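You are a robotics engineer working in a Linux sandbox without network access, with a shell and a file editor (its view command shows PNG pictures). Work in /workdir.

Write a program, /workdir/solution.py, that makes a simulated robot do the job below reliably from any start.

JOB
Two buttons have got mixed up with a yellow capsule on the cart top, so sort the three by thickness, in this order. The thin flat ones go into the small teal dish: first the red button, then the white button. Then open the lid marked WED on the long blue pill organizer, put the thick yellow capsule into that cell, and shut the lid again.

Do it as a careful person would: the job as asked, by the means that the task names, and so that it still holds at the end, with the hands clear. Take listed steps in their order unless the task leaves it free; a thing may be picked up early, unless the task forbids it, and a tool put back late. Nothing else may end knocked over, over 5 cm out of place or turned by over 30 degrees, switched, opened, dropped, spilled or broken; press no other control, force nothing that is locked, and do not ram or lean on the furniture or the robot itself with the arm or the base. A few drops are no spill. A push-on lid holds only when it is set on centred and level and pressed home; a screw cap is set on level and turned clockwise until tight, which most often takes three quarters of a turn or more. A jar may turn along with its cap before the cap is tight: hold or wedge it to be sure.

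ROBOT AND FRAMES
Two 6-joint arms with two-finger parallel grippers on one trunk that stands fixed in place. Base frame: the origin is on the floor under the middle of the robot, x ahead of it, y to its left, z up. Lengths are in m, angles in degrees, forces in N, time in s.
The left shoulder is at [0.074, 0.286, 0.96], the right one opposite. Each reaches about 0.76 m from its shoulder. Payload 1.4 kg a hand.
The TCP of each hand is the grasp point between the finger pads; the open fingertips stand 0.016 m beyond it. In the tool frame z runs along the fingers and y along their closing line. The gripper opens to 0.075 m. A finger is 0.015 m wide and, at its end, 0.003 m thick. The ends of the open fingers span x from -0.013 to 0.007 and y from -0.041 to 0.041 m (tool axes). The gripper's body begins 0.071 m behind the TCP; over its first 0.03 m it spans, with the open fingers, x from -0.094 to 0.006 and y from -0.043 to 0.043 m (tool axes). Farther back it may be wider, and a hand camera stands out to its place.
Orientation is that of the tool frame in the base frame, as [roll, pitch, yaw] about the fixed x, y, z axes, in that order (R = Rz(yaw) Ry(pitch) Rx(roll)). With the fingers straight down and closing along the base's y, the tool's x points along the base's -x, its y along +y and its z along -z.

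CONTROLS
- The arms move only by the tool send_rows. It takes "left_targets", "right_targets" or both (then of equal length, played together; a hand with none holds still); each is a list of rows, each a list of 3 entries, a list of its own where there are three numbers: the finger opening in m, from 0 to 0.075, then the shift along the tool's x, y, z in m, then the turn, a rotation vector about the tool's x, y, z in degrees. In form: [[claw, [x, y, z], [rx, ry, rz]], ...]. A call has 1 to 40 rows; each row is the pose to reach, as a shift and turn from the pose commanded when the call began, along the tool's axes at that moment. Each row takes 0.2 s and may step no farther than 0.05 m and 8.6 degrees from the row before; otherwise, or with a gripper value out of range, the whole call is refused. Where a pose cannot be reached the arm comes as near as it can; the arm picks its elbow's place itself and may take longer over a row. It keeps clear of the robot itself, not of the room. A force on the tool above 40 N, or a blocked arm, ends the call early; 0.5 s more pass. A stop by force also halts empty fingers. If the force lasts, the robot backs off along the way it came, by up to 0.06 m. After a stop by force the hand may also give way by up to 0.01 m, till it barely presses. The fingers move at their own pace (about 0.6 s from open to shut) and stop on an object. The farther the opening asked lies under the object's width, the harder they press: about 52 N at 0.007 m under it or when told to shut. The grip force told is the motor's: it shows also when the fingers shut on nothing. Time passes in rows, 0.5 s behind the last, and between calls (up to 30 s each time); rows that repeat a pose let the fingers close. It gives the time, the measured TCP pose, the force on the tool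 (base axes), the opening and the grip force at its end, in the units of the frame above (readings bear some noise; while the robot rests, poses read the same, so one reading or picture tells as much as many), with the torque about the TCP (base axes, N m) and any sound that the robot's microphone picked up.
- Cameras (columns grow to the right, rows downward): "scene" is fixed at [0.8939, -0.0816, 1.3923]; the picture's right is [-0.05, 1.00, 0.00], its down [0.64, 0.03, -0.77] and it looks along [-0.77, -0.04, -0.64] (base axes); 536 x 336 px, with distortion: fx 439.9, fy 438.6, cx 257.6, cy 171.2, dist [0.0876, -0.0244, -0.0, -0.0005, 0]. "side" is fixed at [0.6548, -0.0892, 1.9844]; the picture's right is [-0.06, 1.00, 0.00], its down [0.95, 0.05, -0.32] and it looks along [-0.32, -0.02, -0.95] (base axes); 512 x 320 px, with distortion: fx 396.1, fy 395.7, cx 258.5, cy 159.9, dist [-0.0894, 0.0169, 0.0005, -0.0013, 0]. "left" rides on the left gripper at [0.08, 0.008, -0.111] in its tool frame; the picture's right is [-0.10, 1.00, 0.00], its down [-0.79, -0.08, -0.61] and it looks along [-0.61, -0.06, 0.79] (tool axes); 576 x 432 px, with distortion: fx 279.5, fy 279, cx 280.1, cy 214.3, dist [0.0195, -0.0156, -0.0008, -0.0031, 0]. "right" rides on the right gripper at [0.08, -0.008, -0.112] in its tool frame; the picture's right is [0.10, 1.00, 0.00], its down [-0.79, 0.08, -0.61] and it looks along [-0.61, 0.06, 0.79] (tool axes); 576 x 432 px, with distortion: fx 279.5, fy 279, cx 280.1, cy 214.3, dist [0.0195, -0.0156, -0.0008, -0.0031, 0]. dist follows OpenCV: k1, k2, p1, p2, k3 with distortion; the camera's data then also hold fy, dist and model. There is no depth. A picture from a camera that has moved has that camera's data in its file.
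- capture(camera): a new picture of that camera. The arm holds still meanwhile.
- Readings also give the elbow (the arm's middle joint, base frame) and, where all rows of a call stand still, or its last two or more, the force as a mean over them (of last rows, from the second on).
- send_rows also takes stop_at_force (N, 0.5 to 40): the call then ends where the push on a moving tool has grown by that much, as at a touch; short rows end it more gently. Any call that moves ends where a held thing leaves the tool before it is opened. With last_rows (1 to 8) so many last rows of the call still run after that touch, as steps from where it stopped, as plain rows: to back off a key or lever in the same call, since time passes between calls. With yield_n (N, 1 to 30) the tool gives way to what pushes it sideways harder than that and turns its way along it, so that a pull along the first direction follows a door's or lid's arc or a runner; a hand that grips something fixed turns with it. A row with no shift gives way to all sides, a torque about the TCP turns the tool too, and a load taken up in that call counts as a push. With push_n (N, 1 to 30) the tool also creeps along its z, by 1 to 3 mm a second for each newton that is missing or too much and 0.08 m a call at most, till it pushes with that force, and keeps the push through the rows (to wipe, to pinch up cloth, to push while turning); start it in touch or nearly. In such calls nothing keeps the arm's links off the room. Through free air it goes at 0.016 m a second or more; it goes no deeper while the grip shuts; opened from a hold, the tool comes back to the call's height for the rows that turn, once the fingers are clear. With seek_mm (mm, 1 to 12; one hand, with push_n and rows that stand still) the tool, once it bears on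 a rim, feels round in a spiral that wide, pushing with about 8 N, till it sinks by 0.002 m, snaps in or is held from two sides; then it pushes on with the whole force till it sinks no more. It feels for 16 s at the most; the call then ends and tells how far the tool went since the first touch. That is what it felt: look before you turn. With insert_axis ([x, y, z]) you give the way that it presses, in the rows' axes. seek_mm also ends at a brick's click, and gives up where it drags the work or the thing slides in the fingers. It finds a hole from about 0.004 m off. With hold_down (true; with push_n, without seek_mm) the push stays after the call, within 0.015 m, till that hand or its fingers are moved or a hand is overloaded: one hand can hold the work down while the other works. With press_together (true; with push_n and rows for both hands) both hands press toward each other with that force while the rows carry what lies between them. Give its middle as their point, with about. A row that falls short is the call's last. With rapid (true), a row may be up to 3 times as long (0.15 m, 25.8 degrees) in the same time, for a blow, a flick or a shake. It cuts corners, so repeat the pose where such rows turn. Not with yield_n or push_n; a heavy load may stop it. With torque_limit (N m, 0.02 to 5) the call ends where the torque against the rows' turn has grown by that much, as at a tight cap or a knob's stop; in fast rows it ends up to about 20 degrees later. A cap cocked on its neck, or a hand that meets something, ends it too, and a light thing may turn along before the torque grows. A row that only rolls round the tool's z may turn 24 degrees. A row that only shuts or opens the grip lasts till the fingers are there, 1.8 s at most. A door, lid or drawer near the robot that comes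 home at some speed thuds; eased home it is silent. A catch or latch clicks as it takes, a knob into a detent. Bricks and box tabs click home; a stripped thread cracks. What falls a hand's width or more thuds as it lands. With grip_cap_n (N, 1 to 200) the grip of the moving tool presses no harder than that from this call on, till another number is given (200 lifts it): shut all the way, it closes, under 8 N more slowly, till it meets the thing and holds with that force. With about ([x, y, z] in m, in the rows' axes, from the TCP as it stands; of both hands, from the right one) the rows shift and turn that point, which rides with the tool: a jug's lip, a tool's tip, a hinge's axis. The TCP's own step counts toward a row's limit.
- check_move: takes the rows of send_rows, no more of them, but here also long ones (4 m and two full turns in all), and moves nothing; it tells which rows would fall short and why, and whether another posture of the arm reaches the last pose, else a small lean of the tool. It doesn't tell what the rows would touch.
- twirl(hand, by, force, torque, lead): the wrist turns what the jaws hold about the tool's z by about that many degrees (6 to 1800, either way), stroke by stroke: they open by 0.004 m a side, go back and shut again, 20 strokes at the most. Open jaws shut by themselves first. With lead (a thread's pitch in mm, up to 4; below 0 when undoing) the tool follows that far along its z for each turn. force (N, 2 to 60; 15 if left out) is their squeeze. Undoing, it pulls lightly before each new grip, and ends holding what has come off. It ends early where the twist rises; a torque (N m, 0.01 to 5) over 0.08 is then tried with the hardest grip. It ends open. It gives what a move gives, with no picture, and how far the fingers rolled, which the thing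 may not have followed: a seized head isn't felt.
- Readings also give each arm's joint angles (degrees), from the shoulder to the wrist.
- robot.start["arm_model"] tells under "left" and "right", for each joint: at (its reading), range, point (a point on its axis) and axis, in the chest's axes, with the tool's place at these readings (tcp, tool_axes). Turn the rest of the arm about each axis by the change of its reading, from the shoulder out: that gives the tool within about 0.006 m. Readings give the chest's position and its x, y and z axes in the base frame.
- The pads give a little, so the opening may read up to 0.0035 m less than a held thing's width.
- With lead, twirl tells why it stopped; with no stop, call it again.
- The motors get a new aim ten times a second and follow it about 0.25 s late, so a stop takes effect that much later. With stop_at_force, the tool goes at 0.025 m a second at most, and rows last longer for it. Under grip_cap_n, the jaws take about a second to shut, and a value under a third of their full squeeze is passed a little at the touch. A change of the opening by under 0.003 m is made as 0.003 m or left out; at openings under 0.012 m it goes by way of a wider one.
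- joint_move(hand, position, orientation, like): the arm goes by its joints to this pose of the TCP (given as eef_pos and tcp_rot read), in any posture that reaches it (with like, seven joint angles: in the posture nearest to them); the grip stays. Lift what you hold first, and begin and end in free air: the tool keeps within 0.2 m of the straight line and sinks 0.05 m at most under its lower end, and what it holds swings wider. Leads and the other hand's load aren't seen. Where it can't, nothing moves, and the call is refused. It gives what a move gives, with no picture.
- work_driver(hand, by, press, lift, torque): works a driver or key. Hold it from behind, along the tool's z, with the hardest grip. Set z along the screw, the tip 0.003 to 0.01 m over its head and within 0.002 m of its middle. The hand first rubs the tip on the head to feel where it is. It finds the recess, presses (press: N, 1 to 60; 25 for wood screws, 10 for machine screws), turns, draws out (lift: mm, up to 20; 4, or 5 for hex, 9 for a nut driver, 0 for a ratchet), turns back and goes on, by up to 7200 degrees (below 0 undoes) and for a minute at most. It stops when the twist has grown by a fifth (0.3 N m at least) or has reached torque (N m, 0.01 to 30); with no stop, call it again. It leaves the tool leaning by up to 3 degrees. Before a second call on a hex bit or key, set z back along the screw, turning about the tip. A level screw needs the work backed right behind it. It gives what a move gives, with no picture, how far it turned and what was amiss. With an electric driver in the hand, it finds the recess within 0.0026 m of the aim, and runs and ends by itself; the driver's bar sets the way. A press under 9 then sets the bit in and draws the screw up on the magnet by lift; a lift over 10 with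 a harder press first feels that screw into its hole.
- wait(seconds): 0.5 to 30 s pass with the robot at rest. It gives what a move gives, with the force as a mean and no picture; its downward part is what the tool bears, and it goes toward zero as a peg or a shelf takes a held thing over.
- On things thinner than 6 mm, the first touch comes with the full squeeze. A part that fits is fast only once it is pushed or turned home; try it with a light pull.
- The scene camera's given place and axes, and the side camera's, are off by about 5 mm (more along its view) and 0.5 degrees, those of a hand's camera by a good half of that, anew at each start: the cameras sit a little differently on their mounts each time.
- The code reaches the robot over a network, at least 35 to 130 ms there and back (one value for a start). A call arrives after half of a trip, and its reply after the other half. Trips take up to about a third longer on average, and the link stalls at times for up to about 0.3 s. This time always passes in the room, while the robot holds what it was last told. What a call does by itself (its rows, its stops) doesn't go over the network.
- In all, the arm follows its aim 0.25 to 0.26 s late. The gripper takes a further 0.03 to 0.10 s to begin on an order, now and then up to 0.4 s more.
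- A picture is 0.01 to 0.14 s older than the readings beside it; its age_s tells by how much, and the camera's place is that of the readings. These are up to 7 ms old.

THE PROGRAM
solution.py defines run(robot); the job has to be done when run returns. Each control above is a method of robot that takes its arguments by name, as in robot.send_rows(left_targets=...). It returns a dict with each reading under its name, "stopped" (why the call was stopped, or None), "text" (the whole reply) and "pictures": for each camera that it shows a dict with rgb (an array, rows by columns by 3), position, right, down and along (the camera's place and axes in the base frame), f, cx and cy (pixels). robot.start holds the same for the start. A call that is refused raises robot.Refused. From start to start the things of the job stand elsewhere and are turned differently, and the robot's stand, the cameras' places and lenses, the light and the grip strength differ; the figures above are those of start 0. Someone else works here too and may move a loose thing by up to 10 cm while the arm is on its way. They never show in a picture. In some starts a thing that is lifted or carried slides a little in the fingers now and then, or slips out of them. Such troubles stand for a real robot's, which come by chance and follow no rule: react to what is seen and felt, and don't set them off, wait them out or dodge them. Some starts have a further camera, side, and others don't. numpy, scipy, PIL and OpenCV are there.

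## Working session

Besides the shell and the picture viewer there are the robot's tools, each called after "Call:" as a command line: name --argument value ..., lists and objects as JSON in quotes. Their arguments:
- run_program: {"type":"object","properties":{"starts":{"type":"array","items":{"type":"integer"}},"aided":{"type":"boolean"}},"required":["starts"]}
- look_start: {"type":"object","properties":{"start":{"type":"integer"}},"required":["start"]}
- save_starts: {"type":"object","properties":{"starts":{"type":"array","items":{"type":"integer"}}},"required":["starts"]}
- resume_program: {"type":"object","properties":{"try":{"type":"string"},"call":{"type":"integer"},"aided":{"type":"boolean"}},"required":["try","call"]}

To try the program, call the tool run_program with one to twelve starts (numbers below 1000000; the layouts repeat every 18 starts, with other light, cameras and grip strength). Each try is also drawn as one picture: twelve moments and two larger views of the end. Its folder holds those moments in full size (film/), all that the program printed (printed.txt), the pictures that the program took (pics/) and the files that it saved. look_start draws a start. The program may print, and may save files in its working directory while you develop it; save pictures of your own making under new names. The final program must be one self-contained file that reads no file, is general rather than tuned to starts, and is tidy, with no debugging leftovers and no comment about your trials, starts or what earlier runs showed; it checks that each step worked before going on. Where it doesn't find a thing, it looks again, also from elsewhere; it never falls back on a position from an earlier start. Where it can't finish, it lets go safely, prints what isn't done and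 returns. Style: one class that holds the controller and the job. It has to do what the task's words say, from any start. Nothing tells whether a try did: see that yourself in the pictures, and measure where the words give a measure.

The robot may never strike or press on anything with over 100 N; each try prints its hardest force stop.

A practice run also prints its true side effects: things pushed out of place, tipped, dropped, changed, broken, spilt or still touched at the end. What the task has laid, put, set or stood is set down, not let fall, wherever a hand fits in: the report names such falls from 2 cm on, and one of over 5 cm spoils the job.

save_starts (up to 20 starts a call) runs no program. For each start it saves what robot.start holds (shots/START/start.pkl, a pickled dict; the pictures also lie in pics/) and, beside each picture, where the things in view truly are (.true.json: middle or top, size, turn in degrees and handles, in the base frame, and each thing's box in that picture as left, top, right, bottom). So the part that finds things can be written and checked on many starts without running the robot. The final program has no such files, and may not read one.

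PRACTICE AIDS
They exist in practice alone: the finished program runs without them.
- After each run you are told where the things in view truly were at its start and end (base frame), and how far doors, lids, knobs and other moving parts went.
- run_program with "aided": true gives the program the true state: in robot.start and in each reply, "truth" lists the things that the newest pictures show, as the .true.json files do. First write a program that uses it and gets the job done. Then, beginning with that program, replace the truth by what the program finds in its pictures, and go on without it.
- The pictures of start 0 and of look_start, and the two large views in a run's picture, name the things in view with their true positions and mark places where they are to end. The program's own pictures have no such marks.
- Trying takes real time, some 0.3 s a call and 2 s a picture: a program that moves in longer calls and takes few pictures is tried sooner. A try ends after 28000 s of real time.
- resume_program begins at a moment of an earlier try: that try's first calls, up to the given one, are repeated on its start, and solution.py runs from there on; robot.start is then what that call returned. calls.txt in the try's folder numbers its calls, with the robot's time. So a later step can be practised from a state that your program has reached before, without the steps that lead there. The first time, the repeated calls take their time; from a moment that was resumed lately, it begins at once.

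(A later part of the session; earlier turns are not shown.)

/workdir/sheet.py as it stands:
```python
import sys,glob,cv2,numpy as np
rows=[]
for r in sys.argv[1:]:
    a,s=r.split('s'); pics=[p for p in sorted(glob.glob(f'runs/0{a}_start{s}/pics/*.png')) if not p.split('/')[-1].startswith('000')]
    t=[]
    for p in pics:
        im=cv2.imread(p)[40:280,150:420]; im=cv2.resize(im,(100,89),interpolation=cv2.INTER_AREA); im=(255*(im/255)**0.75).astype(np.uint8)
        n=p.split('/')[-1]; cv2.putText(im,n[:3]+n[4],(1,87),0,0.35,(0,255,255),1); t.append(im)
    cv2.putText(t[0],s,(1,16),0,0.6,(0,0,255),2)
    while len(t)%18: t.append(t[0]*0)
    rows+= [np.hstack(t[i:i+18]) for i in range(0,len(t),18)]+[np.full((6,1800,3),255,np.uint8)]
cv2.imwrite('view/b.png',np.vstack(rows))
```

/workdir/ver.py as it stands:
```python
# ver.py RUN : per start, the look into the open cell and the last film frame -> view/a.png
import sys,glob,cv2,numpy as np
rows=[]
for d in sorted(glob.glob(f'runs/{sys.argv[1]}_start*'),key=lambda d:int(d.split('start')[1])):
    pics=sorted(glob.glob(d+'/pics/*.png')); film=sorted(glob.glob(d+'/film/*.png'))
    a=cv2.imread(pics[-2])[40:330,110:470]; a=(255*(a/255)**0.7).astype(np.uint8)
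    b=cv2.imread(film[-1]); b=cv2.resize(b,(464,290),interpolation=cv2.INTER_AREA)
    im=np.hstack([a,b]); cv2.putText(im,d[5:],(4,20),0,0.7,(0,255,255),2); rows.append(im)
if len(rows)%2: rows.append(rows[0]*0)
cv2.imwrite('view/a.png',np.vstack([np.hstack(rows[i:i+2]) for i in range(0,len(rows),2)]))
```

```bash
cd /workdir && cmp solution.py final_v5.py; wc -c runs/066_start*/printed.txt | tail -1; python3 ver.py 066; python3 sheet.py 66s147 66s148 66s154 66s155 66s156 66s157 && cp view/b.png view/b1.png && python3 sheet.py 66s165 66s166 66s172 66s173 66s174 66s175 && cp view/b.png view/b2.png; for s in 147 148 154 155 156 157 165 166 172 173 174 175; do echo "$s: calls $(wc -l < runs/066_start$s/calls.txt), waits at $(grep ' wait' runs/066_start$s/calls.txt | cut -d' ' -f1 | tr '\n' ' ')"; done
```

```text
0 total
147: calls 194, waits at 123 
148: calls 172, waits at 101 
154: calls 170, waits at 106 
155: calls 167, waits at 97 
156: calls 170, waits at 108 
157: calls 162, waits at 97 
165: calls 191, waits at 118 
166: calls 156, waits at 89 
172: calls 171, waits at 105 167 
173: calls 158, waits at 97 127 
174: calls 177, waits at 102 
175: calls 170, waits at 102 
```

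View /workdir/view/a.png

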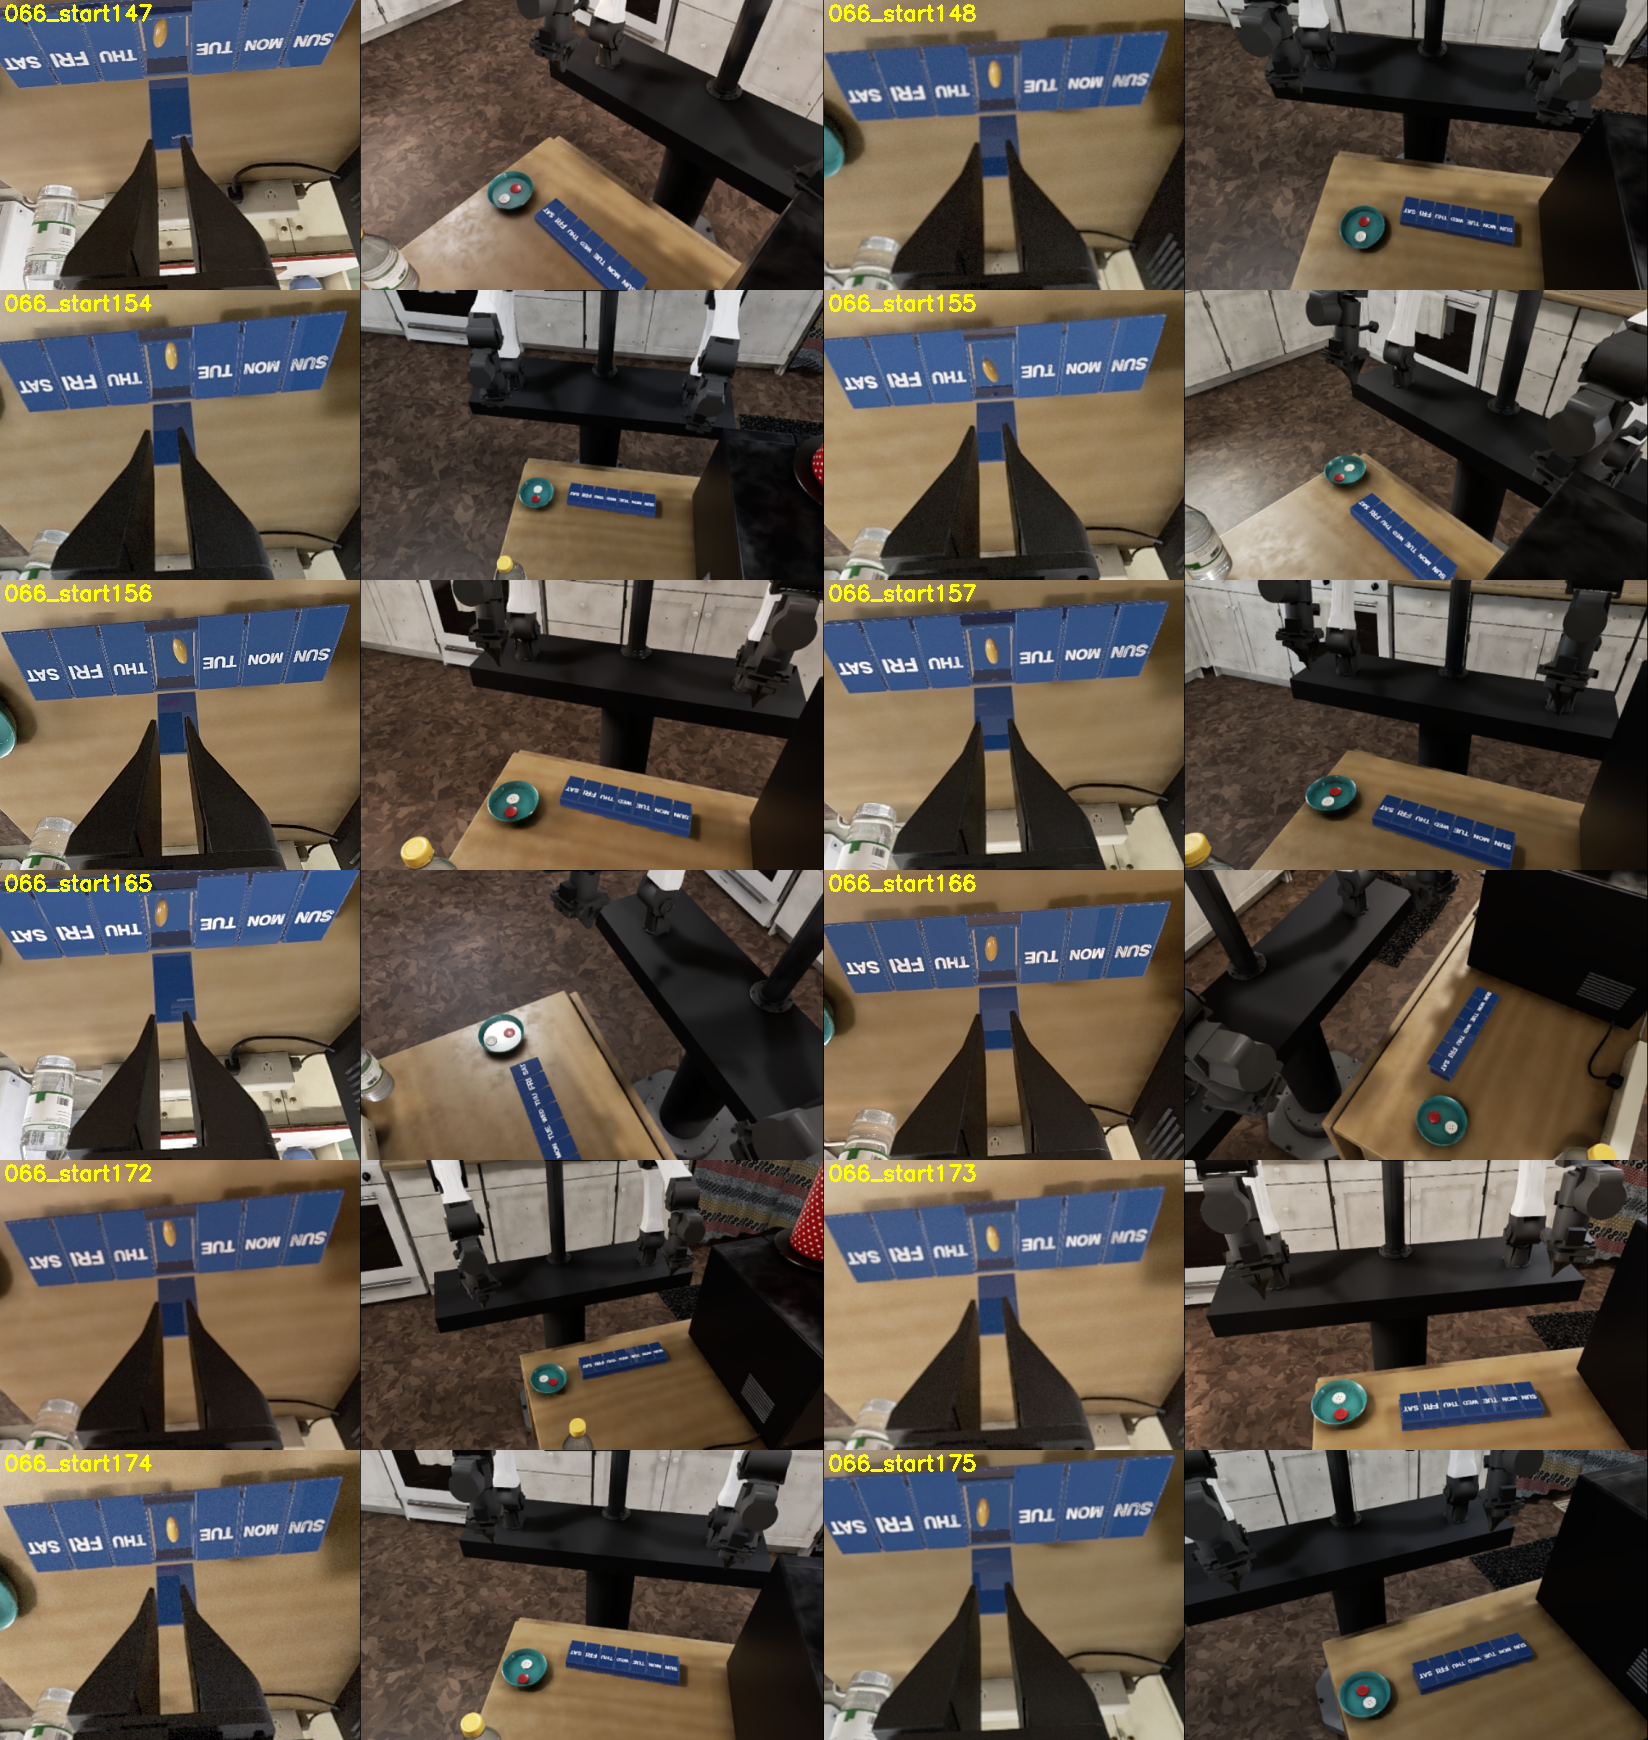

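View /workdir/view/b1.png

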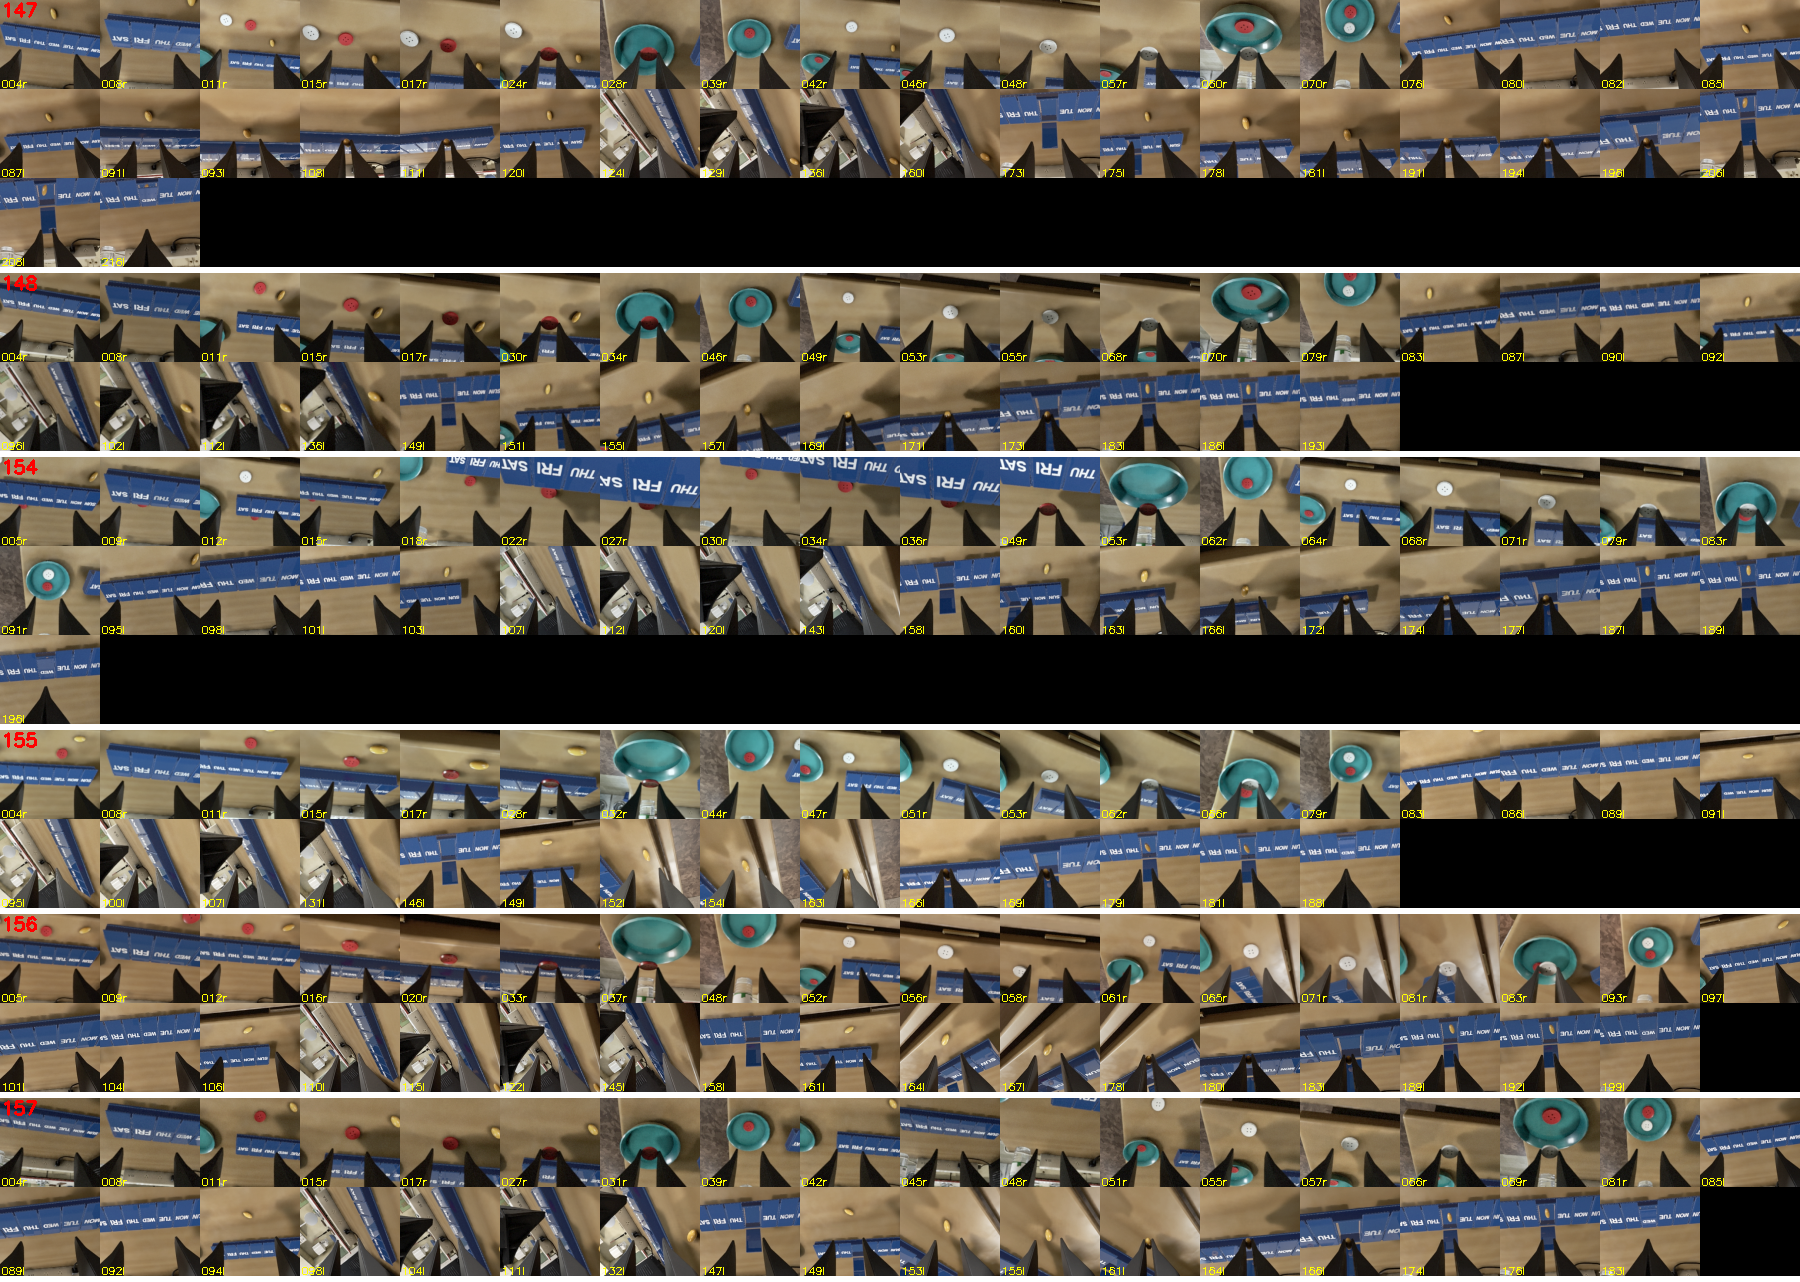

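View /workdir/view/b2.png

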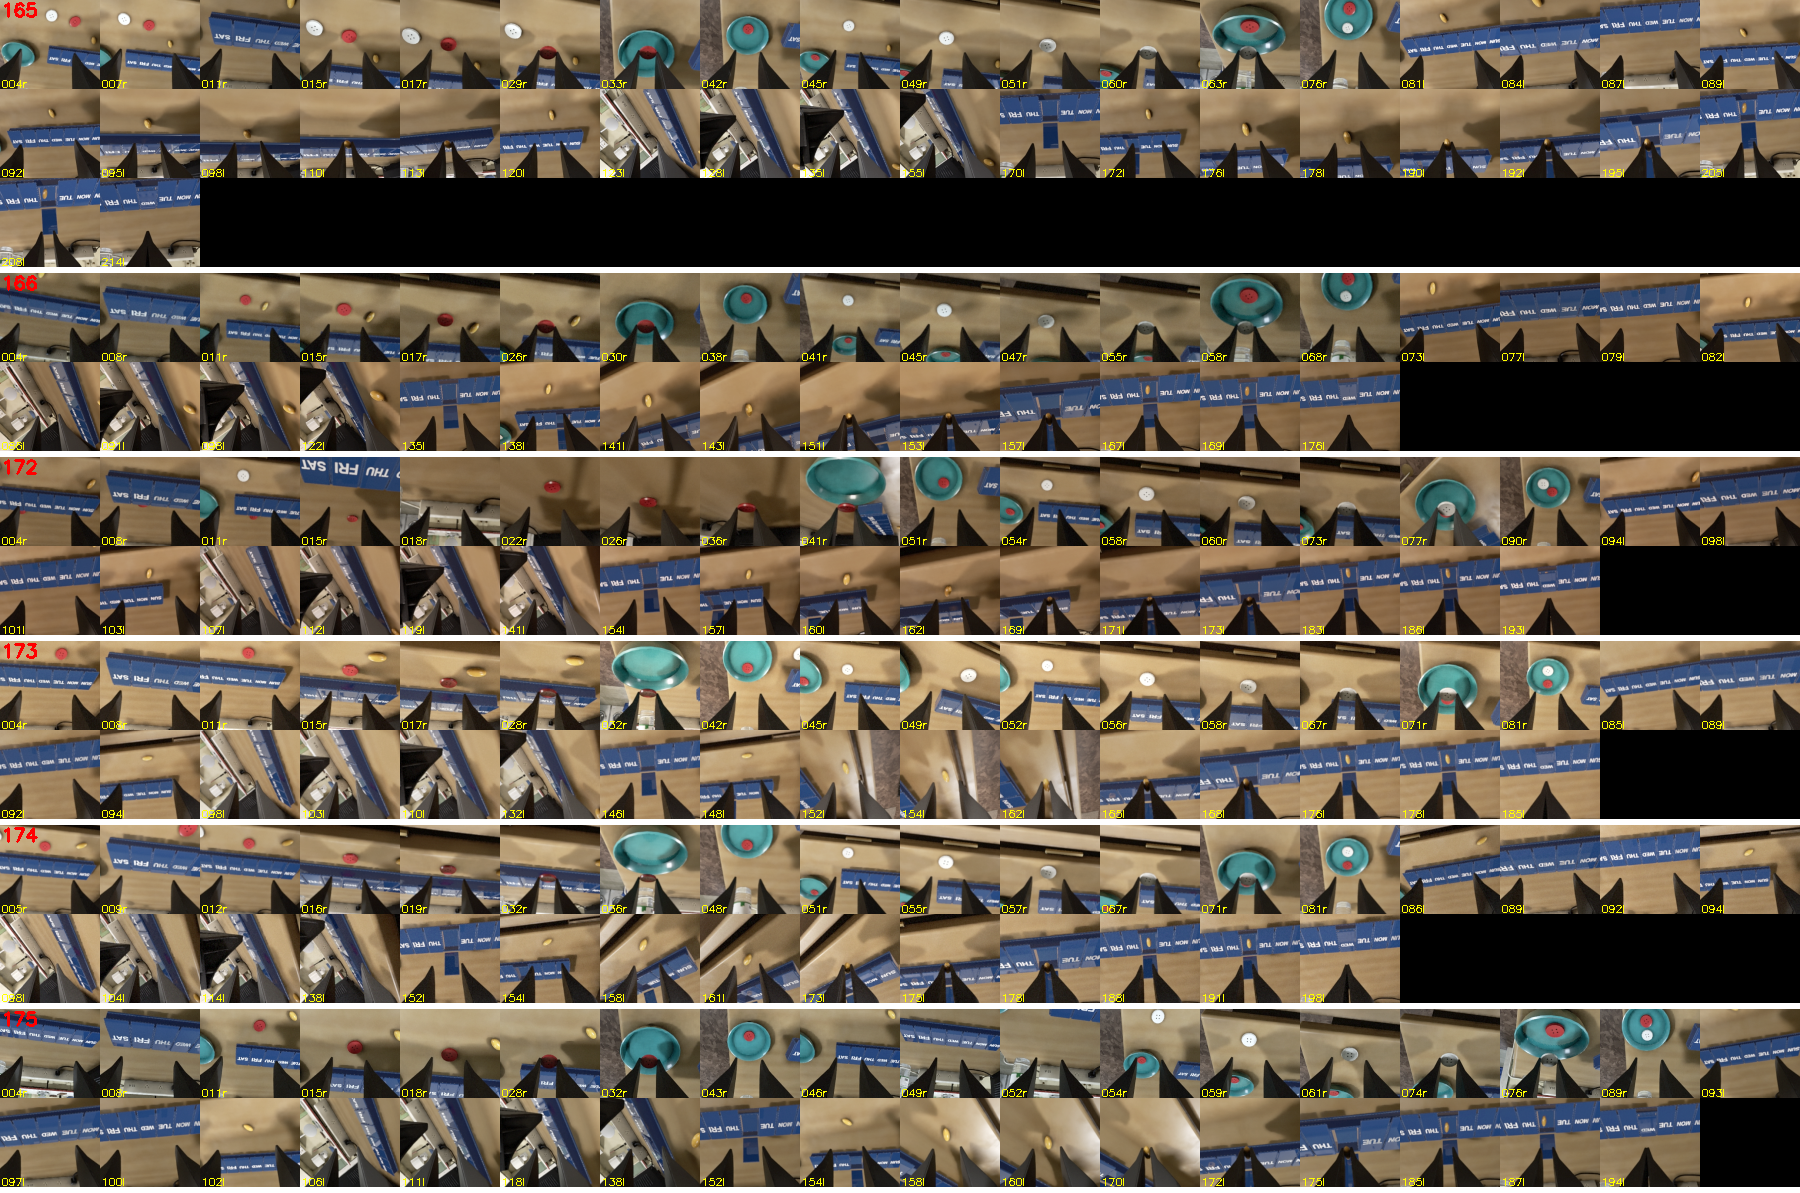

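```bash
cd /workdir && cmp solution.py final_v5.py && cmp solution.py runs/066_start175/solution.py && cmp solution.py runs/065_start95/solution.py && echo "same file as tested"; grep -nE "open\(|pickle|truth|imwrite|print\(|^class |^def run" solution.py
```

```text
same file as tested
275:class PillSorter:
1364:            print(f"Stopped, as {trouble}. Not done: {', '.join(words for words, _ in steps)}.")
1369:def run(robot):
```

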